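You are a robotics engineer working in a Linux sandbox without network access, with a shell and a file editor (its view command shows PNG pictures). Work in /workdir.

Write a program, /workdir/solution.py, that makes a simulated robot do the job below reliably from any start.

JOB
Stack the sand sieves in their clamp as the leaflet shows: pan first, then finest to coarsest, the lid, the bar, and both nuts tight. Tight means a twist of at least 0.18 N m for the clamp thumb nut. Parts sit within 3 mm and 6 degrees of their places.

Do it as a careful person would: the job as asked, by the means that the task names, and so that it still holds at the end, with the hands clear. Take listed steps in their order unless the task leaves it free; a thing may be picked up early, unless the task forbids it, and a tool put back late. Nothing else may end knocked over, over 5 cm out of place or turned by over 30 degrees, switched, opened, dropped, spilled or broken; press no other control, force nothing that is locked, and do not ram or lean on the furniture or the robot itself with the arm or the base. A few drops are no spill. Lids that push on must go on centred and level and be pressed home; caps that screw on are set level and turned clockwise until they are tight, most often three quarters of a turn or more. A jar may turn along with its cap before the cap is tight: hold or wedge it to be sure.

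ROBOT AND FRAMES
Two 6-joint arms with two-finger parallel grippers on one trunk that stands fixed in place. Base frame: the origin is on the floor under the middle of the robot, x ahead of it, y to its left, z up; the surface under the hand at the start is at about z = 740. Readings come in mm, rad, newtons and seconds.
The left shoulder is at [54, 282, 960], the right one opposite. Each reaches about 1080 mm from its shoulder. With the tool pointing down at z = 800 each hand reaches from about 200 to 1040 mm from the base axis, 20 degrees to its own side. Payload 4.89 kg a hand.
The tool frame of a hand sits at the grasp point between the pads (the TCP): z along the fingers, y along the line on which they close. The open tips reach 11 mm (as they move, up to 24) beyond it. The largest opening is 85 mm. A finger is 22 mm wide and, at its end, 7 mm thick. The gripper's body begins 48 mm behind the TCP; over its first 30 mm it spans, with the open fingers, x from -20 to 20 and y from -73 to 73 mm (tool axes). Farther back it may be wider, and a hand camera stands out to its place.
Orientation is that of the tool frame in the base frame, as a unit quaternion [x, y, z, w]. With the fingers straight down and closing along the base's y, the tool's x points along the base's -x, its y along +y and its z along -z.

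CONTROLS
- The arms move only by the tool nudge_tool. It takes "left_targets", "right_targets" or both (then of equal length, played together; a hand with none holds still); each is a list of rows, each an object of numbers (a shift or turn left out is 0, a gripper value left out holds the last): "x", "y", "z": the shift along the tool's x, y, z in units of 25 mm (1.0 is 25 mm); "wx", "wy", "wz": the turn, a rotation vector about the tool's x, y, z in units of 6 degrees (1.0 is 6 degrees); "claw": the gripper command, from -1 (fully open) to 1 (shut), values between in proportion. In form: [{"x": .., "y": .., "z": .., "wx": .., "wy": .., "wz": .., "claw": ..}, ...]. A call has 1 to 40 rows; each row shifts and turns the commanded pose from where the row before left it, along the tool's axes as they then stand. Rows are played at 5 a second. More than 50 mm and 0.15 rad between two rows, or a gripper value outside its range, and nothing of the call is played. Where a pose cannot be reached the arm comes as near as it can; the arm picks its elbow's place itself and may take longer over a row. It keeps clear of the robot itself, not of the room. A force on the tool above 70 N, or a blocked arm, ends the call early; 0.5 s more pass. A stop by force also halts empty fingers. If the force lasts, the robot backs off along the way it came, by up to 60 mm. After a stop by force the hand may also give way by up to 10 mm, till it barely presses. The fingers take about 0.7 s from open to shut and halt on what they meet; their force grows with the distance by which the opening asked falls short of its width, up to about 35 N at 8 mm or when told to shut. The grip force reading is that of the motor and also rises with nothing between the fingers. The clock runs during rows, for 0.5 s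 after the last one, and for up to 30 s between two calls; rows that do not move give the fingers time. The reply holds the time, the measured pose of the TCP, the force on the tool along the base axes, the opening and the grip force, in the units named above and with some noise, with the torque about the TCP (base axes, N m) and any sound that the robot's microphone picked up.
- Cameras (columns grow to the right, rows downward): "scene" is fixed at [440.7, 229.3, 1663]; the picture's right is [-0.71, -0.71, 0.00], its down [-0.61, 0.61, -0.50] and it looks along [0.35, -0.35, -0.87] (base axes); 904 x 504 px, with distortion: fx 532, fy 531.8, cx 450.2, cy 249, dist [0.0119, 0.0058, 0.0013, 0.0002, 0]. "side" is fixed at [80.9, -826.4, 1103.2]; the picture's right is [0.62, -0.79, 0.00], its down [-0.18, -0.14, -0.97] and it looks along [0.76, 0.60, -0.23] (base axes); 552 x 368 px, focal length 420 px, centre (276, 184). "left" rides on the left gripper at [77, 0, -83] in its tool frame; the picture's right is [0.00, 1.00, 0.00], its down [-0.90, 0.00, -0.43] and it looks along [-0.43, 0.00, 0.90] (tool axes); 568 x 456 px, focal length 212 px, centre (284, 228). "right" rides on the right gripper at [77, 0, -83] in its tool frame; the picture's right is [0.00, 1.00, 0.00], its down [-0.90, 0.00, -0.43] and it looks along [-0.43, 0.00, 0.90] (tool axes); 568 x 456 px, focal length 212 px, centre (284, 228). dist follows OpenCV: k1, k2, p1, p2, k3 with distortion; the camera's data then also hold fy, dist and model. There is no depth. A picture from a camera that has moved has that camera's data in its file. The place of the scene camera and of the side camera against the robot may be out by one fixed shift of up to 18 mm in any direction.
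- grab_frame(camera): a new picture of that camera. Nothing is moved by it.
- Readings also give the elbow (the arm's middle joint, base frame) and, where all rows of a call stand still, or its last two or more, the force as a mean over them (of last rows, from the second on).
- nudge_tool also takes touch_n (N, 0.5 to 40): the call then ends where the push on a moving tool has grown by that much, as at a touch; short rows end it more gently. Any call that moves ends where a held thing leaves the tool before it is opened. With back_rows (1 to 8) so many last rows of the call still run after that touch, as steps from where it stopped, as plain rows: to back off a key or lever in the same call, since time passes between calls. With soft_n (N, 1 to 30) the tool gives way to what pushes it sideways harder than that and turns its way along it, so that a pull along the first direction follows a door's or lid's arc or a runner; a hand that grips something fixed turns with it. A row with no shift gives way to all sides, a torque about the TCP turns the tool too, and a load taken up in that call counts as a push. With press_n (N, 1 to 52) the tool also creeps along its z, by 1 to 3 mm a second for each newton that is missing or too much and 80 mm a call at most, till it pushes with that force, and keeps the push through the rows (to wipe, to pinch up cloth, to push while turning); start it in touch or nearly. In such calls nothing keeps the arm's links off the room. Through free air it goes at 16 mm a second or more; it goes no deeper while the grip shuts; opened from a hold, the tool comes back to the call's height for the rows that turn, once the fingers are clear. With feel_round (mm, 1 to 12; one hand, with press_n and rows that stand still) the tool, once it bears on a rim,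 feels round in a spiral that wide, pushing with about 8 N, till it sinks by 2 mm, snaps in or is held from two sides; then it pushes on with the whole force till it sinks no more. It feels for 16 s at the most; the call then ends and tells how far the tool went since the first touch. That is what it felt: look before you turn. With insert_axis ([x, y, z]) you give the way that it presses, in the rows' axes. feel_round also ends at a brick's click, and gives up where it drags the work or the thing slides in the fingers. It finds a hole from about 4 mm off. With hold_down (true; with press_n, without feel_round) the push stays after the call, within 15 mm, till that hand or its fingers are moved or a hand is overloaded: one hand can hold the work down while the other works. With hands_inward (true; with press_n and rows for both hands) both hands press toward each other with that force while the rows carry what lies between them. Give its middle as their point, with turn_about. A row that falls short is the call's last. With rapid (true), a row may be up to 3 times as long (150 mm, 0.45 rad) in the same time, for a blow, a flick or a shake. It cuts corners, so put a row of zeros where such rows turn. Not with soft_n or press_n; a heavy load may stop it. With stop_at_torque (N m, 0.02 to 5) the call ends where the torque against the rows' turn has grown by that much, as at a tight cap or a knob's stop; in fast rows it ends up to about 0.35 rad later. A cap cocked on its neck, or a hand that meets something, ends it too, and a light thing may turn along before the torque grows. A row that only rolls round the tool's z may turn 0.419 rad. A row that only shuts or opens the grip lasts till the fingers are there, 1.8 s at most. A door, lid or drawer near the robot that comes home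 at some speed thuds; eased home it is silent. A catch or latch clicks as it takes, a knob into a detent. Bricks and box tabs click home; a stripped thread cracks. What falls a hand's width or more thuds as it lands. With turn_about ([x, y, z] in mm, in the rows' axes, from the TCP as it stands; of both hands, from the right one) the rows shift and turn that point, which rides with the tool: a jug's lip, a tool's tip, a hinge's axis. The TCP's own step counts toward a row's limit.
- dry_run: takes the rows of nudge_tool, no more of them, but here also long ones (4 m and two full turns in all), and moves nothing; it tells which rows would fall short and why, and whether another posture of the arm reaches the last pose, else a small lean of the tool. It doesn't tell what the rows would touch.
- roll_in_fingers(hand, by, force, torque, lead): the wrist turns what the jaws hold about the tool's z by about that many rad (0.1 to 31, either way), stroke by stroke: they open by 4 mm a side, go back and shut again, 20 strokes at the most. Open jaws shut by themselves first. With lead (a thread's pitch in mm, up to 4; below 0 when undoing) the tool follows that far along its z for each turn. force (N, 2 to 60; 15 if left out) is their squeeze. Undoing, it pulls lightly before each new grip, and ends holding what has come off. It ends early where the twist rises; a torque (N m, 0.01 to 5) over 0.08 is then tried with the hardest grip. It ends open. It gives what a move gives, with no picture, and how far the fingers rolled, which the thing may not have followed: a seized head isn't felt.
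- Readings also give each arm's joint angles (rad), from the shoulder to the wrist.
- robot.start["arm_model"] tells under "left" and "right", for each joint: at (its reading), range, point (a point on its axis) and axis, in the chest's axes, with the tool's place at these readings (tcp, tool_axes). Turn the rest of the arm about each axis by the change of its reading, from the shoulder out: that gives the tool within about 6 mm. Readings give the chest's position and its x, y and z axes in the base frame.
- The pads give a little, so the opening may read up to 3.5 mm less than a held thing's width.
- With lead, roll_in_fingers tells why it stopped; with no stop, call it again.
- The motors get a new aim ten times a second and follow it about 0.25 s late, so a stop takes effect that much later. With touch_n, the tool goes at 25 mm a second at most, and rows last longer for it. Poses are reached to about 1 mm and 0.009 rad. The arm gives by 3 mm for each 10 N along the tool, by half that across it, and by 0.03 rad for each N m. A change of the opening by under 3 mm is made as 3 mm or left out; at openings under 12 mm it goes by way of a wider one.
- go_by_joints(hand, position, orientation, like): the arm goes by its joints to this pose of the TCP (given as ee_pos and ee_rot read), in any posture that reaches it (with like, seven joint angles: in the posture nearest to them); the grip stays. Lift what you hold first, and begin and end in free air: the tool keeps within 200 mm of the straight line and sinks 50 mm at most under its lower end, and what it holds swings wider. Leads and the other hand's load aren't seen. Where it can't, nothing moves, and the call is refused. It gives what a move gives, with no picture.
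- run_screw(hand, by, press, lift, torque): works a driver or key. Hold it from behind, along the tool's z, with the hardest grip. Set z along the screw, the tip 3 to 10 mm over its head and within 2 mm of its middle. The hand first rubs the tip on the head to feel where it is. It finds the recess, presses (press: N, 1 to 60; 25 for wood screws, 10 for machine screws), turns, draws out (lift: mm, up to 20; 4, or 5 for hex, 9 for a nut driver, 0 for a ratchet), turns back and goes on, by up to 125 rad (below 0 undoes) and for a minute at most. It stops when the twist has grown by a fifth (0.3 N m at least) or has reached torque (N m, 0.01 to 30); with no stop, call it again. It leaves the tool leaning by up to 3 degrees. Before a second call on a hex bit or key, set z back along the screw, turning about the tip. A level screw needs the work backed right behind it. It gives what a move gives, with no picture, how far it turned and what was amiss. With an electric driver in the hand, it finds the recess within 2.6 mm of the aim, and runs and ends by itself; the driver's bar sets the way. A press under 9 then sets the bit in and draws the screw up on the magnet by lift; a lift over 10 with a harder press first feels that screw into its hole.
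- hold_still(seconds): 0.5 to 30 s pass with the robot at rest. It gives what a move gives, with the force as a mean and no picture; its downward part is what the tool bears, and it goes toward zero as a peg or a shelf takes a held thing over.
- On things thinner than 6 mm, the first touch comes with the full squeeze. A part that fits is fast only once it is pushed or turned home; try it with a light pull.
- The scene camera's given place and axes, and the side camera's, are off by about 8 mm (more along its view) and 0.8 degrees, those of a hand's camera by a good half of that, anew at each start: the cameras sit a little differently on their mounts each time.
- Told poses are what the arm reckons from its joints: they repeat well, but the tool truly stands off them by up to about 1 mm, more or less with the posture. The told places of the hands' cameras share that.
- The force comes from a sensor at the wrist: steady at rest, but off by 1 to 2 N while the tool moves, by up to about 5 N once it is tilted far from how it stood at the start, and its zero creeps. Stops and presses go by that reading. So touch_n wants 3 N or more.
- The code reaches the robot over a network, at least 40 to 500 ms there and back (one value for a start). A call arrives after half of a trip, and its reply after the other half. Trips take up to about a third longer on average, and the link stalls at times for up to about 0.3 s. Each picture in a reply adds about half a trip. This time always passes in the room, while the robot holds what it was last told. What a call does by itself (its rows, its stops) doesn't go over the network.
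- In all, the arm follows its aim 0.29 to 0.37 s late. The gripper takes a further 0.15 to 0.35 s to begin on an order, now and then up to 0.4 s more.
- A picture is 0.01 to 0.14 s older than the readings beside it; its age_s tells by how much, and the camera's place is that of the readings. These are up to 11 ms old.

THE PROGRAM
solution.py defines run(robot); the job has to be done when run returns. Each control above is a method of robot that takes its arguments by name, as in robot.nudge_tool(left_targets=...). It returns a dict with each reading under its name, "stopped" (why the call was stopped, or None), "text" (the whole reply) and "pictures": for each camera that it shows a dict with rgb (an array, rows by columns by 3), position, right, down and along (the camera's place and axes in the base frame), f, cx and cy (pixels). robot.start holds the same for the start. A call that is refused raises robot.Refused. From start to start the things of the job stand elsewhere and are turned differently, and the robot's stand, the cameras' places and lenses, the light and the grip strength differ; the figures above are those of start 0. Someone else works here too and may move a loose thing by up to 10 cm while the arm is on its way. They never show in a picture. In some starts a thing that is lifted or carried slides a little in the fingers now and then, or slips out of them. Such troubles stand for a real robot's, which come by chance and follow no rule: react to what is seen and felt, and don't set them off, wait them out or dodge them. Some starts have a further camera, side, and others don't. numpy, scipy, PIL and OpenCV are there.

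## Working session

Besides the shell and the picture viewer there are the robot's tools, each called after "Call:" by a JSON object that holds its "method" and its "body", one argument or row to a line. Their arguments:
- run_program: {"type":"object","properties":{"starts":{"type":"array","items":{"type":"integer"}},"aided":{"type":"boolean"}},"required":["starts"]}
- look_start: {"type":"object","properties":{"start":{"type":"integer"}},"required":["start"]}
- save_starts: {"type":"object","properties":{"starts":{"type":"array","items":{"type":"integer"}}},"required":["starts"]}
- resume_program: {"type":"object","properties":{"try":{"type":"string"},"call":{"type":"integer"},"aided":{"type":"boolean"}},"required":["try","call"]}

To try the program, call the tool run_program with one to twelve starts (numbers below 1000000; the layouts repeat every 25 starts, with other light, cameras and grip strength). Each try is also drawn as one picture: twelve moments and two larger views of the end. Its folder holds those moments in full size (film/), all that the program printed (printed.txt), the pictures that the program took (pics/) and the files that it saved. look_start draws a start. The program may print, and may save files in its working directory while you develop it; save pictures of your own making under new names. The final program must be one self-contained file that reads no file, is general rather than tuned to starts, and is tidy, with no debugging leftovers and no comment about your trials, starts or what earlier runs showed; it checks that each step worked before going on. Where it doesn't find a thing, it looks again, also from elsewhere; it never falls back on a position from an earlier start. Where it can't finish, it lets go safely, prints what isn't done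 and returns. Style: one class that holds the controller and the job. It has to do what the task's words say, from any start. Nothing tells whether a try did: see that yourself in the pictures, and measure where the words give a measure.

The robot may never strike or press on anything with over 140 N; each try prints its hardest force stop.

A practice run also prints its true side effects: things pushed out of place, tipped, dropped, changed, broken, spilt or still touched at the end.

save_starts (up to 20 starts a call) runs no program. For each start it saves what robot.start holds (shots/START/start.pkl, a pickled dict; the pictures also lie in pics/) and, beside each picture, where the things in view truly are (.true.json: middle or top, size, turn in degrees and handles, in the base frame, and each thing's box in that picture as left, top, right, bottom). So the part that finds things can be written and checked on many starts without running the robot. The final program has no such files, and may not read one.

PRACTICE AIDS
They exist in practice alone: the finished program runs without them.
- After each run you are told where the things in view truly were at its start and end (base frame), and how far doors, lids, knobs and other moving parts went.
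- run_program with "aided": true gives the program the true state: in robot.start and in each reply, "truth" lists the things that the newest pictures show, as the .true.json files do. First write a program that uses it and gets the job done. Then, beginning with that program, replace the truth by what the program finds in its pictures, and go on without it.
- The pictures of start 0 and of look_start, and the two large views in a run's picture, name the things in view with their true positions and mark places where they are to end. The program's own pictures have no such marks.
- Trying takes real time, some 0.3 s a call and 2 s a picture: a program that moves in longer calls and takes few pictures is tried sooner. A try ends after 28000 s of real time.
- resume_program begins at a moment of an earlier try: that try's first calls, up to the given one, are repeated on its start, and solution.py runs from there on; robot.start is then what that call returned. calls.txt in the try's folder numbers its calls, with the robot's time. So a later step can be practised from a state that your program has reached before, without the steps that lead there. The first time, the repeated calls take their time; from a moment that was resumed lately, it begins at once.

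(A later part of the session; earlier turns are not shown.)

```bash
cd /workdir && ls && wc -l src/*.py && cat mk.sh && cat src/a_head.py src/b_motion.py
```

```text
dev
lg.sh
mk.sh
pics
rd.sh
res.sh
runs
rv.sh
shots
solution.py
src
src_v0
src_v1
src_v2
start0
  155 src/a_head.py
  352 src/b_motion.py
  341 src/c_vision.py
  404 src/d_job.py
  143 src/e_nuts.py
 1395 total
#!/bin/bash
cd /workdir
if [ "$1" = final ]; then cat src/*.py > solution.py; else cat src/*.py dev/trace.py "$@" > solution.py; fi
python3 -c "compile(open('solution.py').read(),'s','exec')"
"""Stack the sand sieves in their clamp: pan, sieves from fine to coarse, lid, bar and both nuts.

Lengths are in mm and angles in degrees unless a name says otherwise. A pose is a pair of a
position and a rotation matrix; a part's own frame stands at the middle of its underside.
"""
from functools import cache
from types import SimpleNamespace as Record

import cv2
import numpy as np
from scipy import ndimage
from scipy.spatial.transform import Rotation

# The kit.
TABLE_Z = 740.0
RINGS = ("pan", "blue", "green", "yellow", "red")  # pan, then 0.25, 0.5, 2 and 4 mm mesh
NUTS = ("first nut", "second nut")
PARTS = (*RINGS, "lid", "bar", *NUTS)
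RING_RADIUS, RING_HEIGHT, RING_PITCH, WALL_RADIUS = 51.0, 34.0, 27.0, 48.5
LID_RADIUS, LID_TOP, KNOB_RADIUS, KNOB_TOP = 50.0, 10.0, 12.0, 27.0
BAR_HALF, BAR_UNDERSIDE, BAR_TOP, FOOT_OFFSET, FOOT_HALF = (90.0, 12.0), 22.0, 34.0, 33.0, 7.0
NUT_RADIUS, NUT_HEIGHT, COLLAR_RADIUS, COLLAR_HEIGHT = 14.0, 14.0, 7.0, 3.0
PLATE_HALF, PLATE_TOP, RECESS_FLOOR = (100.0, 68.0), 19.0, 12.0
ROD_OFFSET, ROD_RADIUS, ROD_TOP = 74.0, 3.0, 202.0
THREAD_PITCH, FREE_TURNS = 1.0, 6.0  # turns of a nut from the tip of its rod down to the bar
TIGHT_TWIST = 0.22  # N m; leaves a margin over the 0.18 asked for

# Ways in which a fallen part may lie. On its side, the bar's frame is under the beam, with the feet along -y.
BAR_ON_SIDE, BAR_ON_BACK, NUT_UPTURNED = "bar on its side", "bar on its back", "upturned nut"

# How each kind of part is held: height of the finger tips, opening before and after, gap when held.
HOLDS = {
    "ring": Record(floor=14.0, opening=24.0, release=14.0, gap=(1.5, 7.0)),
    "lid": Record(floor=12.0, opening=44.0, release=36.0, gap=(20.0, 26.5)),
    "bar": Record(floor=22.0, opening=44.0, release=36.0, gap=(20.0, 26.5)),
    BAR_ON_SIDE: Record(floor=12.0, opening=34.0, release=24.0, gap=(8.0, 14.5)),
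    BAR_ON_BACK: Record(floor=2.5, opening=44.0, release=36.0, gap=(20.0, 26.5)),
    "nut": Record(floor=2.5, opening=44.0, release=38.0, gap=(24.0, 30.0)),
}

# The robot.
HANDS = ("right", "left")
UPPER_ARM, FOREARM, WRIST_OFFSET, WRIST_LINK, TOOL_LENGTH = 425.0, 392.0, 134.0, 100.0, 242.0
TIP, PAD_HALF, FULL_OPENING = 24.0, 11.0, 85.0
UP = np.array([0.0, 0.0, 1.0])
DOWN = np.diag([-1.0, 1.0, -1.0])

# Seeing. A tint is the log of red over green and of blue over green, less that of the table.
GREY = (-0.31, 0.07)
BANDS = {"blue": (-0.55, 0.6), "green": (-0.82, -0.47), "yellow": (0.02, -1.55), "red": (1.0, -0.19)}
BRASS = -0.33  # brass is less blue than this
SHAPES = {  # from above: half sizes, corner radius, height, and how far in from the outline it is solid
    "clamp": (PLATE_HALF, 0, PLATE_TOP, 18), "ring": ((0, 0), LID_RADIUS, 20, 16),
    "bar": (BAR_HALF, 0, BAR_TOP, 12), "nut": ((0, 0), NUT_RADIUS, NUT_HEIGHT, 14),
}
STEP, GLINT, WALL = range(3)  # sorts of edge: between two colours, a bright line, a step on an upright wall
CELL, LAYER = 4.0, 36.0
CELLS = np.stack(np.meshgrid(np.arange(480, 1280, CELL), np.arange(-960, 520, CELL), TABLE_Z, indexing="ij"), -1)[:, :, 0]
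LOOKOUTS = {  # x, y, yaw and lean of the tool
    "right": ((740, -620, 0, 0), (850, -620, -25, 20), (860, -400, 15, 20), (740, -420, -70, 0), (760, -260, 70, 0),
              (760, -170, 0, 0)),
    "left": ((740, 220, 0, 0), (830, 200, -5, 20), (840, 20, -25, 20), (740, 60, 70, 0), (700, -20, -70, 0),
             (720, -90, 0, 0)),
}
LOOK_HEIGHT = TABLE_Z + 300

# How far a pose may be off before a picture is taken: shifts in mm, turns in rad.
ON_MOUNT = (5.0, 5.0, 5.0, 0.01, 0.01, 0.01)
ON_TABLE = (10.0, 10.0, 1e-6, 1e-6, 1e-6, 0.1)
WELL_KNOWN = (1.0, 1.0, 1e-6, 1e-6, 1e-6, 0.004)
IN_HAND = (4.0, 0.8, 4.0, 0.02, 0.08, 0.01)
ON_ROD = (3.0, 3.0, 1.0, 0.005, 0.005, 1e-6)
ON_STACK = (3.0, 3.0, 3.0, 0.04, 0.04, 0.02)
LEVEL = (20.0, 20.0, 10.0, 1e-6, 1e-6, 1e-6)
ASKEW = (20.0, 20.0, 10.0, 0.2, 0.2, 0.2)


def vec(*values):
    return np.array(values, float)


def norm(v):
    return np.linalg.norm(v, axis=-1)


def unit(v):
    return v / np.maximum(norm(v), 1e-9)[..., None]


def turn(rotation_vector):
    return Rotation.from_rotvec(rotation_vector).as_matrix()


def turn_vector(matrix):
    return Rotation.from_matrix(matrix).as_rotvec()


def spin(yaw):
    return turn(np.radians(yaw)[..., None] * UP)


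def yaw_of(matrix):
    """The turn about the vertical that is left of a rotation once its tilt is taken out."""
    return np.degrees(np.arctan2(matrix[..., 1, 0] - matrix[..., 0, 1], matrix[..., 0, 0] + matrix[..., 1, 1]))


def tilt_of(matrix):
    return np.degrees(np.arccos(np.clip(matrix[2, 2], -1, 1)))


def pitch(angle):
    return turn(vec(0, np.radians(angle), 0))


def compose(a, b):
    return a[0] + a[1] @ b[0], a[1] @ b[1]


def inverse(a):
    return -a[1].T @ a[0], a[1].T


def raised(pose, height):
    return pose[0] + height * UP, pose[1]


def shifted(pose, change):
    """The pose after a small shift and turn (six numbers, mm and rad) along its own axes."""
    return compose(pose, (change[:3], turn(change[3:])))


def placed(pose, points):
    return pose[0] + points @ pose[1].T


def sample(image, pixels):
    """Values of a picture between its pixels; zero outside of it."""
    rows = pixels.reshape(-1, pixels.shape[-2], 2).astype(np.float32)
    return cv2.remap(image, rows, None, cv2.INTER_LINEAR).reshape(pixels.shape[:-1] + image.shape[2:])


def circle(radius, z, count, x=0.0, y=0.0):
    a = np.linspace(0, 2 * np.pi, count, endpoint=False)
    return np.stack([x + radius * np.cos(a), y + radius * np.sin(a), np.full(count, z)], -1)


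def tip_reach(opening):
    """How far the finger tips stand out beyond the TCP."""
    return TIP - 13.0 * (opening / FULL_OPENING) ** 3


def kind_of(name):
    return "ring" if name in RINGS else "nut" if name in (*NUTS, NUT_UPTURNED) else name


class SieveStacker:
    """The controller and the job."""

    def __init__(self, robot):
        self.robot = robot
        self.state = robot.start
        chest, axes = vec(*self.state["chest position"]), np.array(self.state["chest axes"])
        self.shoulder = {h: chest + vec(*self.state["arm_model"][h]["point"][0]) @ axes for h in HANDS}
        self.aim = {h: self.pose(h) for h in HANDS}
        self.load = {h: None for h in HANDS}
        self.parts = {}
        self.stacked = []
        self.clamp = None
        self.eye = {h: compose(inverse(self.pose(h)), self.told_pose(self.state["pictures"][h])) for h in HANDS}
        self.mount = {h: np.zeros(6) for h in HANDS}
        self.table_tint = {}
        self.margin = np.zeros(CELLS.shape[:2])
        self.clutter = np.full((1, 1, 1), np.inf)
        self.top_offset = np.zeros(3)
        self.nuts = {}
        self.shape = {name: name for name in ("clamp", *PARTS)}  # a part that has toppled shows another shape
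        self.setbacks = []

    # ------------------------------------------------------------------ moving

    def pose(self, hand):
        return vec(*self.state[hand + "_ee_pos"]), Rotation.from_quat(self.state[hand + "_ee_rot"]).as_matrix()

    def force(self, hand):
        return vec(*self.state[hand + "_ft_force"])

    def torque(self, hand):
        return vec(*self.state[hand + "_ft_torque"])

    def gap(self, hand):
        return self.state[hand + "_finger_gap"]

    def rest(self, seconds=0.6):
        self.state = self.robot.hold_still(seconds=seconds)

    def play(self, hand, poses, opening=None, free=True, **options):
        """Lead the tool through the poses, one row each; tells why it was stopped, if it was."""
        rows, last = [], self.aim[hand]
        for pose in poses:
            shift, rotation = compose(inverse(last), pose)
            values = [*shift / 25.0, *np.degrees(turn_vector(rotation)) / 6.0]
            rows.append(dict(zip(("x", "y", "z", "wx", "wy", "wz"), map(float, values))))
            last = pose
        if opening is not None:
            rows[0]["claw"] = float(np.clip(1 - 2 * opening / FULL_OPENING, -1, 1))
        for i in range(0, len(rows), 40):
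            self.state = self.robot.nudge_tool(**{hand + "_targets": rows[i:i + 40]}, **options)
            if self.state["stopped"] or "out of reach" in self.state["text"]:
                self.aim[hand] = self.pose(hand)
                return self.state["stopped"] or "out of reach"
        if free:
            shift, rotation = compose(inverse(last), self.pose(hand))
            angle = turn_vector(rotation)
            last = compose(last, (shift * (1.0 if norm(shift) > 1.5 else 0.5),
                                  turn(angle * (1.0 if norm(angle) > 0.01 else 0.5))))
        self.aim[hand] = last
        return None

    @staticmethod
    def line(start, end, step=40.0, angle=7.0):
        """Poses from one to another; yaw and tilt are blended apart, so the wrist never rolls the long way."""
        yaws = [yaw_of(pose[1] @ DOWN) for pose in (start, end)]
        tilts = [turn_vector(pose[1] @ DOWN @ spin(yaw).T) for pose, yaw in zip((start, end), yaws)]
        swing = abs(yaws[1] - yaws[0]) + np.degrees(norm(tilts[1] - tilts[0]))
        count = int(max(1, np.ceil(norm(end[0] - start[0]) / step), np.ceil(swing / angle)))
        s = np.arange(1, count + 1) / count
        points = start[0] + s[:, None] * (end[0] - start[0])
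        rotations = turn(tilts[0] + s[:, None] * (tilts[1] - tilts[0])) @ spin(yaws[0] + s * (yaws[1] - yaws[0])) @ DOWN
        return list(zip(points, rotations))

    def move(self, hand, pose, step=20.0, **options):
        return self.play(hand, self.line(self.aim[hand], pose, step), **options)

    def settle(self, hand, pose, within=0.6):
        """Go to a pose in free air and take out what the arm is off by."""
        for _ in range(4):
            shift, rotation = compose(inverse(pose), self.pose(hand))
            if norm(shift) < within and norm(turn_vector(rotation)) < 0.01:
                break
            self.move(hand, pose)

    def grip(self, hand, opening):
        self.play(hand, [self.aim[hand]] * 3, opening, free=False)

    def travel(self, hand, goal, opening=None):
        """Go to a pose by the shortest of a few detours that is in reach and clear of everything."""
        start = self.aim[hand]
        ends = self.judge(hand, np.array([start[0], goal[0]]), np.array([start[1], goal[1]]), opening)
        want_room, want_slack = min(30.0, ends.room.min() - 2), min(10.0, ends.slack.min() - 1)

        def via(pose, height, back):
            inward = unit((self.shoulder[hand] - pose[0]) * (1, 1, 0))
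            return raised((pose[0] + back * inward, pose[1]), max(0.0, TABLE_Z + height - pose[0][2]))

        routes = [[start, via(start, h0, b0), via(goal, h1, b1), goal]
                  for h0, h1 in ((0, 0), (150, 150), (285, 0), (0, 285), (285, 285), (330, 330))
                  for b0 in (0, 60, 150, 260) for b1 in (0, 60, 150, 260)]
        load = self.load[hand]

        def length(route):  # what is carried had better stay over the table
            astray = load and any(self.look_up(self.margin, compose(pose, load.seat)[0]) == 0 for pose in route[1:3])
            return sum(norm(b[0] - a[0]) for a, b in zip(route, route[1:])) + (400 if astray else 0)

        routes.sort(key=length)
        best, best_room = None, min(2.0, want_room)
        for route in routes:
            legs = [(a, b) for a, b in zip(route, route[1:]) if norm(b[0] - a[0]) > 0 or a is route[1]]
            fine = [pose for a, b in legs for pose in self.line(a, b, 15.0, 5.0)]
            verdict = self.judge(hand, *map(np.array, zip(*fine)), opening)
            if verdict.slack.min() >= want_slack and verdict.room.min() > best_room:
                best, best_room = legs, verdict.room.min()
                if best_room >= want_room:
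                    break
        if best is None:
            return "no clear way"
        step = 30.0 if load else 42.0
        poses = [pose for a, b in best for pose in self.line(a, b, step) + [b]]
        return self.play(hand, poses, opening)

    def park(self, hand):
        if norm(self.aim[hand][0] - self.parking(hand)) > 20:
            self.travel(hand, (self.parking(hand), DOWN))

    def parking(self, hand):
        return self.shoulder[hand] + vec(400, 0, 90)

    def make_way_for(self, hand):
        self.park(HANDS[1 - HANDS.index(hand)])

    def rise(self, hand, height):
        return self.move(hand, raised(self.aim[hand], height))

    # ------------------------------------------------------------------ reach and room

    @staticmethod
    def hand_balls(opening):
        """Balls (x, y, z, radius) in the tool frame that cover the hand; the first twelve are the fingers."""
        half, back = opening / 2, TIP - tip_reach(opening)
        balls = [(x, s * (half + 4), z - back, 7) for x in (-5, 5) for s in (-1, 1) for z in (18, 6, -8)]
        for s in (-1, 1):
            balls += [(0, s * (half + 14), -24 - back, 17), (0, s * (32 + 0.65 * half), -42, 19),
                      (0, s * (44 + 0.3 * half), -62, 21)]
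        balls += [(0, 0, -72, 28), (84, 0, -95, 21), (56, 0, -108, 11), (-40, 0, -96, 27)]
        balls += [(0, 0, z, 41) for z in (-115, -140, -165, -190, -215)] + [(0, 0, -TOOL_LENGTH, 55)]
        return np.array(balls, float)

    @staticmethod
    def part_balls(kind):
        if kind == "bar":
            return np.array([(x, 0, 28, 15) for x in np.linspace(-80, 80, 11)] + [(-33, 0, 12, 15), (33, 0, 12, 15)])
        if kind == "nut":
            return np.array([(0, 0, 7, 15.0)])
        return np.column_stack([circle(35, 17, 12), np.full(12, 19.0)])

    def arm_balls(self, hand, points, rotations):
        """For tool poses: the arm's length to spare, the wrist's roll, and balls that cover wrist and forearm."""
        side = 1.0 if hand == "right" else -1.0
        shoulder, axis = self.shoulder[hand], rotations[:, :, 2]
        wrist = points - TOOL_LENGTH * axis
        out = wrist - shoulder
        heading = np.arctan2(out[:, 1], out[:, 0]) - side * np.arcsin(WRIST_OFFSET / norm(out[:, :2]).clip(150))
        across = np.stack([-np.sin(heading), np.cos(heading), 0 * heading], -1)
        link = unit(np.cross(axis, across))
        knuckle = wrist - WRIST_LINK * link
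        end = knuckle - side * WRIST_OFFSET * across
        span = norm(end - shoulder)
        along = unit(end - shoulder)
        run = ((span ** 2 + UPPER_ARM ** 2 - FOREARM ** 2) / (2 * span)).clip(0, UPPER_ARM)
        elbow = shoulder + run[:, None] * along + np.sqrt(UPPER_ARM ** 2 - run ** 2)[:, None] * np.cross(along, across)
        roll = np.degrees(np.arccos(np.clip(-(link * rotations[:, :, 0]).sum(-1), -1, 1)))
        centres = [knuckle, (wrist + knuckle) / 2, (knuckle + end) / 2]
        centres += [end + s * (elbow - end) for s in np.linspace(0, 0.8, 7)]
        return UPPER_ARM + FOREARM - span, roll, np.stack(centres, 1), np.full(len(centres), 60.0)

    def stack_height(self):
        """The height over the table at which the next part comes to rest."""
        rings = sum(name in RINGS for name in self.stacked)
        return (RECESS_FLOOR + RING_PITCH * rings + LID_TOP * ("lid" in self.stacked)
                + BAR_TOP * ("bar" in self.stacked))

    def obstacles(self, without=None):
        """Upright blocks with round corners: (name, pose, half sizes, corner radius, top)."""
        blocks = []
        for name, pose in self.parts.items():
            if name != without:
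                kind, flat = kind_of(name), (vec(*pose[0][:2], TABLE_Z), spin(yaw_of(pose[1])))
                half, radius, top = {"ring": ((0, 0), RING_RADIUS, RING_HEIGHT), "lid": ((0, 0), LID_RADIUS, LID_TOP),
                                     "bar": (BAR_HALF, 0, BAR_TOP), "nut": ((0, 0), NUT_RADIUS, NUT_HEIGHT)}[kind]
                blocks.append((name, flat, half, radius, top + pose[0][2] - TABLE_Z))
                if kind == "lid":
                    blocks.append((name, flat, half, KNOB_RADIUS, KNOB_TOP + pose[0][2] - TABLE_Z))
        if self.clamp is not None:
            blocks.append(("plate", self.clamp, PLATE_HALF, 0, PLATE_TOP))
            blocks.append(("stack", self.clamp, (0, 0), RING_RADIUS, min(self.stack_height() + 6, 180.0)))
            if "bar" in self.stacked:
                blocks.append(("stack", self.clamp, BAR_HALF, 0, self.stack_height()))
            for side in (-1, 1):
                rod = (self.rod(side), self.clamp[1])
                blocks.append(("rod", rod, (0, 0), *((NUT_RADIUS, ROD_TOP + 8) if "bar" in self.stacked
                                                     else (ROD_RADIUS, ROD_TOP))))
        return blocks

    def rod(self, side):
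        return self.clamp[0] + side * ROD_OFFSET * self.clamp[1][:, 0]

    @staticmethod
    def distance(points, block):
        _, (origin, rotation), half, radius, top = block
        local = (points - origin) @ rotation
        flat = np.abs(local[..., :2]) - half
        aside = np.hypot(flat[..., 0].clip(0), flat[..., 1].clip(0)) + flat.max(-1).clip(None, 0) - radius
        above = local[..., 2] - top
        return np.hypot(aside.clip(0), above.clip(0)) + np.maximum(aside, above).clip(None, 0)

    def judge(self, hand, points, rotations, opening=None, without=None, beside=()):
        """Reach to spare, roll and free room at tool poses. The fingers may be close to the blocks in beside."""
        balls = self.hand_balls(self.gap(hand) if opening is None else opening)
        load = self.load[hand]
        if load and not beside:
            held = self.part_balls(kind_of(load.name))
            balls = np.vstack([balls, np.column_stack([load.seat[0] + held[:, :3] @ load.seat[1].T, held[:, 3]])])
        slack, roll, arm, arm_radii = self.arm_balls(hand, points, rotations)
        centres = np.concatenate([points[:, None] + balls[:, :3] @ rotations.transpose(0, 2, 1), arm], 1)
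        radii = np.concatenate([balls[:, 3], arm_radii])
        room = (centres[..., 2] - radii - TABLE_Z)[:, 12 * ("table" in beside):].min(1)
        room = np.minimum(room, (self.look_up(self.clutter, centres) - radii).min(1))
        for block in self.obstacles(without):
            room = np.minimum(room, (self.distance(centres, block) - radii)[:, 12 * (block[0] in beside):].min(1))
        return Record(slack=slack, roll=roll, room=room)

    # ------------------------------------------------------------------ choosing grasps

    @staticmethod
    def grasp(kind, lean, side=1):
        """The tool's pose in the part's frame. It may lean about the line on which the fingers close."""
        rotation = pitch(-lean) @ DOWN
        offset = 5.0 * np.clip(lean / 30.0, -1, 1)
        height = HOLDS[kind].floor + (PAD_HALF - abs(offset)) * abs(np.sin(np.radians(lean)))
        pinch = vec(0, side * WALL_RADIUS if kind == "ring" else 0, height)
        return pinch - rotation @ vec(offset, 0, TIP), rotation

    def hold_of(self, name):
        return HOLDS[kind_of(self.shape[name])]

    def grasps(self, name):
        """All ways to hold a part, each with a cost that grows with its lean."""
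        kind = kind_of(self.shape[name])
        found = [Record(lean=lean, cant=0, pose=self.grasp(kind, lean, side),
                        cost=abs(lean) / 15 + (lean / 30) ** 2 + (lean < 0))
                 for lean in (0, 10, 20, 30, 38, 46, -15, -30, -45) for side in ((1, -1) if kind == "ring" else (1,))]
        if kind == "bar":  # a far bar can be fetched by two opposite edges
            for lean in (0, 20):
                for cant in (-35, -25, -15, 15, 25, 35):
                    rotation = turn(vec(np.radians(cant), 0, 0)) @ self.grasp(kind, lean)[1]
                    pose = ((BAR_UNDERSIDE + BAR_TOP) / 2 * UP - rotation @ vec(0, 0, TIP - 10), rotation)
                    found.append(Record(lean=lean, cant=cant, pose=pose, cost=5 + lean / 20 + abs(cant) / 20))
        return found

    def options(self, hand, name):
        """The grasps to choose from; only the present one if the hand holds the part."""
        load = self.load[hand]
        return [Record(cant=0, cost=0, pose=inverse(load.seat))] if load else self.grasps(name)

    def site_costs(self, hand, name, origin, yaws, lifts, beside, tilt=np.eye(3)):
        """What it costs to have the part at a place, for each grasp and yaw; infinite where that can't be done."""
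        spins, costs = tilt @ spin(np.asarray(yaws, float)), []
        for grasp in self.options(hand, name):
            points = (origin + spins @ grasp.pose[0])[:, None] + np.outer(lifts, tilt[:, 2])
            rotations = np.repeat(spins @ grasp.pose[1], len(lifts), 0)
            verdict = self.judge(hand, points.reshape(-1, 3), rotations, self.hold_of(name).opening, name, beside)
            slack, room = (v.reshape(len(yaws), -1).min(1) for v in (verdict.slack, verdict.room))
            roll = verdict.roll.reshape(len(yaws), -1).max(1)
            cost = ((35 - slack).clip(0) / 12) ** 2 + ((28 - room).clip(0) / 8) ** 2 + (roll / 110) ** 2
            possible = (slack > 8) & (room > 4) & (roll < 160) & (abs(yaw_of(spins)) < 172)
            costs.append(np.where(possible, cost, np.inf))
        return np.array(costs)

    def table_costs(self, hand, name, pose):
        yaws = yaw_of(pose[1]) + vec(0, 180) if name == "bar" else np.arange(-165.0, 166, 15)
        below = [block[0] for block in self.obstacles(name) if block[4] < pose[0][2] - TABLE_Z + 8]
        lifts = (0, 20, 45, 70) + (120, 170) * ("plate" in below)
        return yaws, self.site_costs(hand, name, pose[0], yaws, lifts, ("table", *below), pose[1] @ spin(-yaw_of(pose[1])))

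    def stack_costs(self, hand, name, origin):
        kind = kind_of(name)
        yaws = yaw_of(self.clamp[1]) + vec(0, 180) if kind == "bar" else np.arange(-170.0, 171, 10)
        lifts = np.linspace(0, self.entry_height(kind), 8 if kind == "ring" else 3)
        beside = ("table", "plate", "stack") + (("rod",) if kind == "nut" else ())
        costs = self.site_costs(hand, name, origin, yaws, lifts, beside)
        costs[[grasp.cant != 0 for grasp in self.options(hand, name)]] = np.inf
        return yaws, costs

    def entry_height(self, kind):
        """How far over its place a part is brought in, to be clear of the rods."""
        return ROD_TOP + 18 - self.stack_height() - (BAR_UNDERSIDE - 6 if kind == "bar" else 0)

    def best_transfer(self, hand, name, source, target):
        grasps = self.grasps(name)
        total = source[1].min(1) + target[1].min(1)
        total += [grasp.cost + 2 * self.setbacks.count((name, hand, grasp.lean)) for grasp in grasps]
        i = int(np.argmin(total))
        return Record(hand=hand, cost=total[i], grasp=grasps[i].pose, lean=grasps[i].lean, spot=None,
                      pick_yaw=source[0][np.argmin(source[1][i])], place_yaw=target[0][np.argmin(target[1][i])])

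    def free_spots(self, name):
        """Places on the table, within reach of both arms, where a part can be set down; the roomiest first."""
        xs, ys = np.meshgrid(np.arange(600.0, 960, 20), np.arange(-560.0, 300, 20))
        origins = np.column_stack([xs.ravel(), ys.ravel(), np.full(xs.size, TABLE_Z)])
        balls, spots = self.part_balls(kind_of(name)), []
        for yaw in (range(0, 180, 30) if name == "bar" else (0,)):
            points = origins[:, None] + (balls[:, :3] * (1, 1, 0)) @ spin(yaw).T
            room = np.min([self.distance(points, block) for block in self.obstacles(name)], 0)
            room = (np.minimum(room, self.look_up(self.margin, points)) - balls[:, 3]).min(1)
            spots += [(origin, yaw, min(r, 45.0)) for origin, r in zip(origins, room) if r > 14]
        return spots

    def plan(self, name, origin):
        """Choose hand and grasp to bring a part to its place, or else to a spot from which that can be done."""
        picks = {h: self.table_costs(h, name, self.parts[name]) for h in HANDS}
        places = {h: self.stack_costs(h, name, origin) for h in HANDS}
        best = min((self.best_transfer(h, name, picks[h], places[h]) for h in HANDS), key=lambda t: t.cost)
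        if best.cost < 7:
            return best
        lean_costs = [grasp.cost for grasp in self.grasps(name)]
        first = min(HANDS, key=lambda h: np.min(picks[h][1].min(1) + lean_costs))
        second = min(HANDS, key=lambda h: np.min(places[h][1].min(1) + lean_costs))

        def promise(spot):
            stretch = sum(max(0.0, norm((spot[0] - self.shoulder[h])[:2]) - 850) for h in (first, second))
            return 0.3 * stretch - spot[2] + 0.01 * norm(spot[0] - self.parts[name][0])

        tried = []
        for spot, yaw, room in sorted(self.free_spots(name), key=promise):
            if any(norm(spot - other) < 50 and yaw == other_yaw for other, other_yaw in tried):
                continue
            tried.append((spot, yaw))
            pose = (spot, spin(yaw))
            leg = self.best_transfer(first, name, picks[first], self.table_costs(first, name, pose))
            onward = self.best_transfer(second, name, self.table_costs(second, name, pose), places[second])
            leg.cost += onward.cost + 4 + (45 - room) / 15
            leg.spot = spot
            if leg.cost < best.cost:
                best = leg
            if len(tried) >= (40 if name == "bar" or not np.isfinite(best.cost) else 5):
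                break
        return best if np.isfinite(best.cost) else None
```

```bash
cd /workdir && cat src/d_job.py
```

```text
    # ------------------------------------------------------------------ looking round

    def look_from(self, hand, x, y, yaw, lean):
        """A picture from high over the table, from as near to that place as the arm can be."""
        rotation = spin(yaw) @ pitch(-lean) @ DOWN
        points = np.linspace(vec(x, y, LOOK_HEIGHT), self.parking(hand), 30)
        opening = None if self.load[hand] else FULL_OPENING
        verdict = self.judge(hand, points, np.array([rotation] * len(points)), opening)
        self.make_way_for(hand)
        self.travel(hand, (points[np.argmax((verdict.slack > 15) & (verdict.room > 25))], rotation), opening)
        return self.snap(hand)

    def survey(self, ahead=0, aside=0, turned=0):
        return [self.look_from(hand, x + ahead, y + aside, yaw + turned, lean)
                for hand in HANDS for x, y, yaw, lean in LOOKOUTS[hand]]

    def take_stock(self):
        """Find everything, and with it where the cameras truly sit on the hands."""
        views = self.survey()
        for hand in HANDS:
            middle = [self.tints(view, CELLS[50:130, 60:320]) for view in views if view.hand == hand]
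            self.table_tint[hand] = np.median(np.vstack([tint[seen] for tint, seen in middle]), 0)
        for change in ((50, 110, 25), (-50, -110, -25), None):
            noted = self.register(self.detect(views, calibrate=True))
            missing = [name for name in ("clamp", *PARTS) if name not in noted]
            if not missing:
                return self.map_table(views)
            if change is None:
                raise RuntimeError("found no " + " and no ".join(missing))
            self.parts, self.clamp = {}, None
            views += self.survey(*change)

    def search(self, name, hand, missed=False):
        """Find a thing that isn't where it was: first from a few sides of that place, then all over the table.

        A part that was missed from close by, and yet seems to be there from afar, isn't lying flat.
        """
        spot = (self.clamp if name == "clamp" else self.parts[name])[0]
        outward = np.degrees(np.arctan2(*(spot - self.shoulder[hand])[1::-1]))
        views = [self.look_from(hand, *(spot - 110 * spin(yaw)[:, 0])[:2], yaw, 20) for yaw in outward + vec(45, 0, -45)]
        on_table = name in self.register([t for t in self.detect(views) if t.name not in NUTS or self.has_room(t)])
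        if name != "clamp" and not (on_table and name in NUTS):
            flat = on_table and not (missed and norm(self.parts[name][0] - spot) < 12)
            pose = self.sight_fallen(views, name, 0 if on_table else 100)
            if pose and (pose[0][2] > TABLE_Z + 4 or not (flat or name in NUTS)):
                self.parts[name] = pose
                return
        if on_table:
            return
        if self.load[hand]:
            self.put_aside(hand)
        for change in ((0, 0, 0), (50, 110, 25), (-50, -110, -25)):
            if name in self.register(self.detect(self.survey(*change))):
                return
        raise RuntimeError(f"can't find the {name} any more")

    # ------------------------------------------------------------------ taking and carrying

    def take(self, name, transfer):
        """Close in on a part, making sure on the way that it is still there; grip it and lift it."""
        hand, hold, planned = transfer.hand, self.hold_of(name), self.parts[name]

        def tool(height):
            return compose(compose(self.parts[name], (height * UP, spin(transfer.pick_yaw - yaw_of(planned[1])))), transfer.grasp)

        self.make_way_for(hand)
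        if self.travel(hand, tool(70), hold.opening):
            self.setbacks.append((name, hand, transfer.lean))
            self.park(hand)
            return False
        for height in (30, 0):
            pose = self.sight_part(self.snap(hand), name)
            self.parts[name] = pose or self.parts[name]
            if pose is None or norm(pose[0] - planned[0]) > 6:
                break
            if height == 0:
                self.settle(hand, tool(30), 0.8)
            self.move(hand, tool(height), 5, touch_n=6)
            if abs(self.pose(hand)[0] - tool(height)[0])[2] > 3:
                pose = None
                break
        else:
            self.close_on(hand, name, pose if self.shape[name] == BAR_ON_SIDE else compose(tool(0), inverse(transfer.grasp)))
            if self.holding(hand):
                self.rise(hand, 70)
            return self.check_load(hand) is not None
        self.rise(hand, max(0.0, (tool(70)[0] - self.aim[hand][0])[2]))
        if pose is None:
            self.search(name, hand, missed=True)
        return False

    def close_on(self, hand, name, pose):
        self.grip(hand, 0)
        seat = compose(inverse(self.pose(hand)), pose)
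        self.load[hand] = Record(name=name, seat=seat, first_seat=seat, source=pose)
        self.parts.pop(name, None)

    def wants_new_grip(self, hand):
        """Whether the part has slid so far in the fingers that it is better set down and taken anew."""
        load = self.load[hand]
        shift, rotation = compose(inverse(load.first_seat), load.seat)
        return (norm(shift) + tilt_of(rotation) / 4 > (3.5 if load.name in NUTS else 7)
                and sum(setback[0] == load.name for setback in self.setbacks) < 2)

    def holding(self, hand):
        low, high = self.hold_of(self.load[hand].name).gap
        return low < self.gap(hand) < high

    def held_pose(self, hand):
        return compose(self.pose(hand), self.load[hand].seat)

    def tool_for(self, hand, pose):
        """Where the tool has to be for what it holds to be at this pose."""
        return compose(pose, inverse(self.load[hand].seat))

    def check_load(self, hand):
        """See how the part sits in the fingers now, and give the picture. None if it is gone; it is then looked for."""
        load = self.load[hand]
        if self.holding(hand):
            view = self.snap(hand)
            pinch, toll = vec(0, 0, TIP - 10), 2.0 if load.name in NUTS else 0.6
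            slides = [(vec(x, 0, z), np.eye(3)) for x in (0, -8, 8, -16, 16) for z in (0, -8, 8, 16)]
            slides += [(pinch - pitch(swing) @ pinch, pitch(swing)) for swing in (12, -12, 25, -25)]
            guesses = [compose(view.tool, compose(slide, load.seat)) for slide in slides]
            found = self.fits([view], load.name, guesses, IN_HAND)
            if found:  # each mm of slide has to be borne out by more edge points
                best = max(found, key=lambda thing: thing.hits - toll * norm(thing.pose[0] - guesses[0][0]))
                load.seat = compose(inverse(view.tool), best.pose)
            self.rest(0.5)
            if self.holding(hand):
                return view
        self.let_go(hand)
        self.rise(hand, max(0.0, TABLE_Z + 110 - self.aim[hand][0][2]))
        self.search(load.name, hand)
        return None

    def let_go(self, hand):
        """Open the fingers; the part is taken to be on the table below till it is seen elsewhere."""
        name, (origin, rotation) = self.load[hand].name, self.held_pose(hand)
        self.grip(hand, self.hold_of(name).release)
        self.load[hand] = None
        self.parts[name] = (vec(*origin[:2], TABLE_Z), spin(yaw_of(rotation)))

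    def lower(self, hand, depth, touch=3.5):
        """Go straight down by that much, or till the tool bears on something."""
        self.rest(0.5)
        free, end = self.force(hand), raised(self.aim[hand], -depth)
        for _ in range(4):
            if not self.move(hand, end, 1.0, touch_n=touch, free=False) or not self.holding(hand):
                break
            self.rest(0.5)
            if (self.force(hand) - free)[2] > 0.4 * touch:
                break

    def set_down(self, hand, pose):
        if self.travel(hand, self.tool_for(hand, raised(pose, 70))) == "no clear way":
            return False
        if self.check_load(hand):
            self.move(hand, self.tool_for(hand, raised(pose, 10)), 5, touch_n=6)
            self.lower(hand, 18)
            self.let_go(hand)
            self.rise(hand, 70)
        return True

    def put_aside(self, hand):
        """Set what the hand holds down on the table, where it came from or on another free spot."""
        name, source, here = self.load[hand].name, self.load[hand].source, self.held_pose(hand)[0]
        spots = self.free_spots(name)
        if source[0][2] < TABLE_Z + 1 and norm(source[0] - here) < 90:
            spots.append((source[0], yaw_of(source[1]), np.inf))
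        for spot, yaw, _ in sorted(spots, key=lambda s: 0.1 * norm(s[0] - here) - s[2])[:200]:
            yaws, costs = self.table_costs(hand, name, (spot, spin(float(yaw))))
            if costs.min() < 8 and self.set_down(hand, (spot, spin(yaws[np.argmin(costs)]))):
                return
        raise RuntimeError(f"found no room to set the {name} down")

    # ------------------------------------------------------------------ righting what has toppled

    def turning_site(self, hand, grasps, opening):
        """A pose on the free table from which the hand can reach each of these grasps; a bar lies along its y."""
        name, here = self.load[hand].name, self.held_pose(hand)[0]
        sites = [(spot, spin(yaw)) for spot, along, _ in self.free_spots(name)[::3]
                 for yaw in ((along - 90,) if name == "bar" else range(-90, 91, 30))]
        tools = [raised(compose(site, grasp), height) for site in sites for grasp in grasps for height in (0, 70)]
        verdict = self.judge(hand, *map(np.array, zip(*tools)), opening, beside=("table",))
        ease = np.min([verdict.slack - 10, 3 * verdict.room - 12, 140 - verdict.roll], 0).reshape(len(sites), -1).min(1)
        if ease.max() < 0:
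            raise RuntimeError(f"found no room to turn the {name} over")
        spots = np.array([spot for spot, _ in sites])
        inland = self.look_up(self.margin, spots).clip(0, 100)
        return sites[np.argmax(ease.clip(None, 30) + 0.1 * inland - 0.02 * norm(spots - here))]

    def lay_out(self, hand, grasps, opening):
        """Set the held part down where it can be turned over with these grasps; gives the site as it then lies."""
        name = self.load[hand].name
        lie = (np.zeros(3), spin(90.0 * (name == "bar")))
        look = raised(self.grasp(kind_of(name), 0), 30)
        site = self.turning_site(hand, (*grasps, look, compose(lie, inverse(self.load[hand].seat))), opening)
        if not self.set_down(hand, compose(site, lie)) or self.travel(hand, compose(site, look), opening):
            return None
        pose = self.sight_part(self.snap(hand), name)
        if pose is None or norm(pose[0] - site[0]) > 15 or self.shape[name] == name:
            return None
        return compose(pose, inverse(lie)) if name == "bar" else (pose[0], site[1])

    def right_nut(self, hand):
        """Right the held nut, which is collar up: stand it on its rim, take a new grip and lay it on its collar."""
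        name = self.load[hand].name
        first, second = self.grasp("nut", 43), self.grasp("nut", -47)
        site = self.lay_out(hand, (first, second), HOLDS["nut"].opening)
        if site is None:
            return

        def on_rim(tip, height):
            return compose(site, ((NUT_RADIUS + height) * UP - pitch(tip) @ UP * NUT_HEIGHT / 2, pitch(tip)))

        def pick(pose, grasp):
            self.settle(hand, raised(compose(pose, grasp), 10))
            self.move(hand, compose(pose, grasp), 2, touch_n=5)
            self.close_on(hand, name, pose)
            self.rise(hand, 25)

        self.move(hand, raised(compose(site, first), 30))
        pick(site, first)
        self.move(hand, self.tool_for(hand, on_rim(90, 20)))
        self.settle(hand, self.tool_for(hand, on_rim(90, 6)))
        self.lower(hand, 9)
        self.grip(hand, 2 * NUT_RADIUS + 5)
        self.rise(hand, 8)
        pick(on_rim(-90, -1), second)
        self.shape[name] = name
        self.set_down(hand, site)

    def right_bar(self, hand):
        """Set the toppled bar down, take it by both feet and roll it over its far edge till it tips on by itself."""
        shape = self.shape["bar"]
        tips, edge = {BAR_ON_BACK: (vec(-3, 0, 25), vec(12, 0, 0)), BAR_ON_SIDE: (vec(25, 0, 22.5), vec(28, 0, 0))}[shape]
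        span, rotation = 2 * (FOOT_OFFSET + FOOT_HALF), pitch(-43) @ DOWN

        def grasp(roll, back=0.0):
            pose = (tips - rotation[:, 2] * (tip_reach(span) + back), rotation)
            return compose((edge - pitch(roll) @ edge, pitch(roll)), pose)

        site = self.lay_out(hand, (grasp(0), grasp(0, 40), grasp(77), grasp(77, 40)), FULL_OPENING)
        if site is None or self.shape["bar"] != shape:
            return
        self.move(hand, compose(site, grasp(0, 40)))
        self.settle(hand, compose(site, grasp(0, 25)))
        roll = 0
        if not self.move(hand, compose(site, grasp(0)), 2, touch_n=5):
            self.grip(hand, 0)
            roll = 77 if abs(self.gap(hand) - span) < 4 else 0
            self.play(hand, [raised(compose(site, grasp(angle)), 1.5) for angle in np.linspace(0, roll, 20)], free=False)
            self.grip(hand, FULL_OPENING)
        self.move(hand, compose(site, grasp(roll, 40)), 4)
        self.rise(hand, 50)
        self.search("bar", hand)

    # ------------------------------------------------------------------ stacking

    def place_of(self, name):
        """Where a part's underside belongs; a ring or the lid is aimed between the axis and the ring below."""
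        foot = self.rod(self.nuts[name].side) if name in NUTS else self.clamp[0] + self.top_offset * (name != "bar")
        return foot + self.stack_height() * UP

    def watch_clamp(self, view, spread=WELL_KNOWN, reach=5):
        """Correct the clamp's pose by a picture; tells whether the picture shows it where it should be."""
        pose = self.sight(view, "clamp", self.clamp, spread, reach)
        self.clamp = pose or self.clamp
        if pose is None and "bar" in self.stacked:
            pose = self.sight(view, "bar", raised(self.clamp, self.stack_height() - BAR_TOP), WELL_KNOWN, 4)
        return pose is not None

    def bring(self, hand):
        """Carry the held part to over its place, which is checked from there. Gives its yaw on the clamp, or None."""
        name, found = self.load[hand].name, False
        for _ in range(4):
            yaws, costs = self.stack_costs(hand, name, self.place_of(name))
            yaw, planned = yaws[np.argmin(costs)], self.clamp
            over = raised((self.place_of(name), spin(yaw)), self.entry_height(kind_of(name)))
            if not np.isfinite(costs.min()) or self.travel(hand, self.tool_for(hand, over)) == "no clear way":
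                return None
            view = self.check_load(hand)
            if view is None:
                return None
            if not self.watch_clamp(view, ON_TABLE, 12) and not found:
                self.search("clamp", hand)
                if not self.load[hand]:
                    return None
                found = True
            elif norm(self.held_pose(hand)[0] - over[0]) < 5 and norm(self.clamp[0] - planned[0]) < 4:
                return yaw - yaw_of(planned[1])
        return None

    def height_left(self, hand):
        return (self.held_pose(hand)[0] - self.place_of(self.load[hand].name))[2]

    def feel_in(self, hand, depth, home):
        """Lower a part with holes onto the rods, feeling round wherever it catches."""
        self.move(hand, raised(self.aim[hand], -depth), 1.0, touch_n=4, free=False)
        for _ in range(3):
            if not self.holding(hand) or self.height_left(hand) < home:
                break
            self.play(hand, [self.aim[hand]] * 3, press_n=7, feel_round=4, insert_axis=(-self.aim[hand][1][2]).tolist())
            self.aim[hand] = self.pose(hand)

    def nest(self, hand, yaw):
        """Lower the held part into its place; where it lands on an edge, try again a little to one side."""
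        name, rod = self.load[hand].name, ROD_TOP - self.stack_height()
        kind = kind_of(name)
        catch, home = {"bar": (rod - BAR_UNDERSIDE, 4.0), "nut": (rod, rod - 2.5)}.get(kind, (RING_HEIGHT - RING_PITCH, 2.8))
        if kind in ("bar", "nut"):
            tries = [(0, twist) for twist in (0, 0, 0.5, -0.5, 1, -1)]
        else:
            tries = [(nudge, 0) for nudge in (0, 0, *circle(1.5, 0, 6), *circle(3.0, 0, 10))]

        def over(height, nudge, twist):
            return self.tool_for(hand, (self.place_of(name) + nudge + height * UP, spin(yaw + twist) @ self.clamp[1]))

        for offsets in tries:
            self.move(hand, over(catch + 9, *offsets), 6, touch_n=8)
            view = self.check_load(hand)
            if view is None or kind == "nut" and self.wants_new_grip(hand):
                return False
            self.watch_clamp(view)
            self.settle(hand, over(catch + 4, *offsets), 0.5)
            if kind in ("bar", "nut"):
                self.feel_in(hand, catch + 8, home)
            else:
                self.lower(hand, catch + 8)
            if self.check_load(hand) is None:
                return False
            if self.height_left(hand) < home:
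                return True
            self.rise(hand, max(0.0, catch + 4 - self.height_left(hand)))
        return False

    def centre(self, hand):
        """Slide a nested ring or lid to the clamp's axis, so that the play between them doesn't add up."""
        for _ in range(2):
            shift = (self.clamp[0] - self.held_pose(hand)[0]) * (1, 1, 0)
            if self.load[hand].name in (*RINGS, "lid") and norm(shift) > 0.7:
                self.move(hand, (self.aim[hand][0] + 0.8 * shift, self.aim[hand][1]), 0.5, touch_n=4, free=False)

    def leave(self, hand):
        """Let go of a nested part and see whether it sits right; if it doesn't, take hold of it again."""
        load, grasp, rotation = self.load[hand], self.pose(hand), self.held_pose(hand)[1]
        name, place = load.name, self.place_of(load.name) + FREE_TURNS * THREAD_PITCH * (load.name in NUTS) * UP
        self.let_go(hand)
        self.parts[name] = (place, spin(yaw_of(rotation)))
        for height in (45, 75):
            self.move(hand, raised(grasp, height))
            view = self.snap(hand)
            self.watch_clamp(view)
            pose = self.sight(view, name, self.parts[name], ON_STACK)
            seated = pose is not None and pose[0][2] - place[2] < 3.5 and tilt_of(pose[1]) < 4
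            if seated:
                break
        del self.parts[name]
        if seated:
            self.top_offset = (pose[0] - self.clamp[0]) * (0.5, 0.5, 0)
            self.move(hand, raised(grasp, max(height, self.entry_height(kind_of(name)))))
        else:
            self.move(hand, grasp, 5, touch_n=6)
            self.grip(hand, 0)
            self.load[hand] = load
        return seated

    def fit_in(self, hand):
        """Put the held part in its place and leave it there. Tells whether that worked."""
        yaw = None if self.wants_new_grip(hand) else self.bring(hand)
        for _ in range(3):
            if yaw is None or not self.nest(hand, yaw):
                break
            self.centre(hand)
            if self.leave(hand):
                return True
        if self.load[hand] and yaw is not None:
            self.rise(hand, max(0.0, self.entry_height(kind_of(self.load[hand].name)) - self.height_left(hand)))
        return False

    def install(self, name):
        """Fetch a part, by way of a spot in between if need be, and put it in its place."""
        for _ in range(14):
            transfer = self.plan(name, self.place_of(name))
            if transfer is None:
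                raise RuntimeError(f"no hand can bring the {name} to its place")
            hand = transfer.hand
            if not self.take(name, transfer):
                continue
            if self.shape[name] == NUT_UPTURNED:
                self.right_nut(hand)
            elif self.shape[name] != name:
                self.right_bar(hand)
            elif transfer.spot is not None:
                self.set_down(hand, (transfer.spot, spin(transfer.place_yaw)))
            elif self.fit_in(hand):
                self.stacked.append(name)
                return
            if self.load[hand]:
                self.setbacks.append((name, hand, transfer.lean))
                self.put_aside(hand)
        raise RuntimeError(f"the {name} wouldn't go into its place")
```

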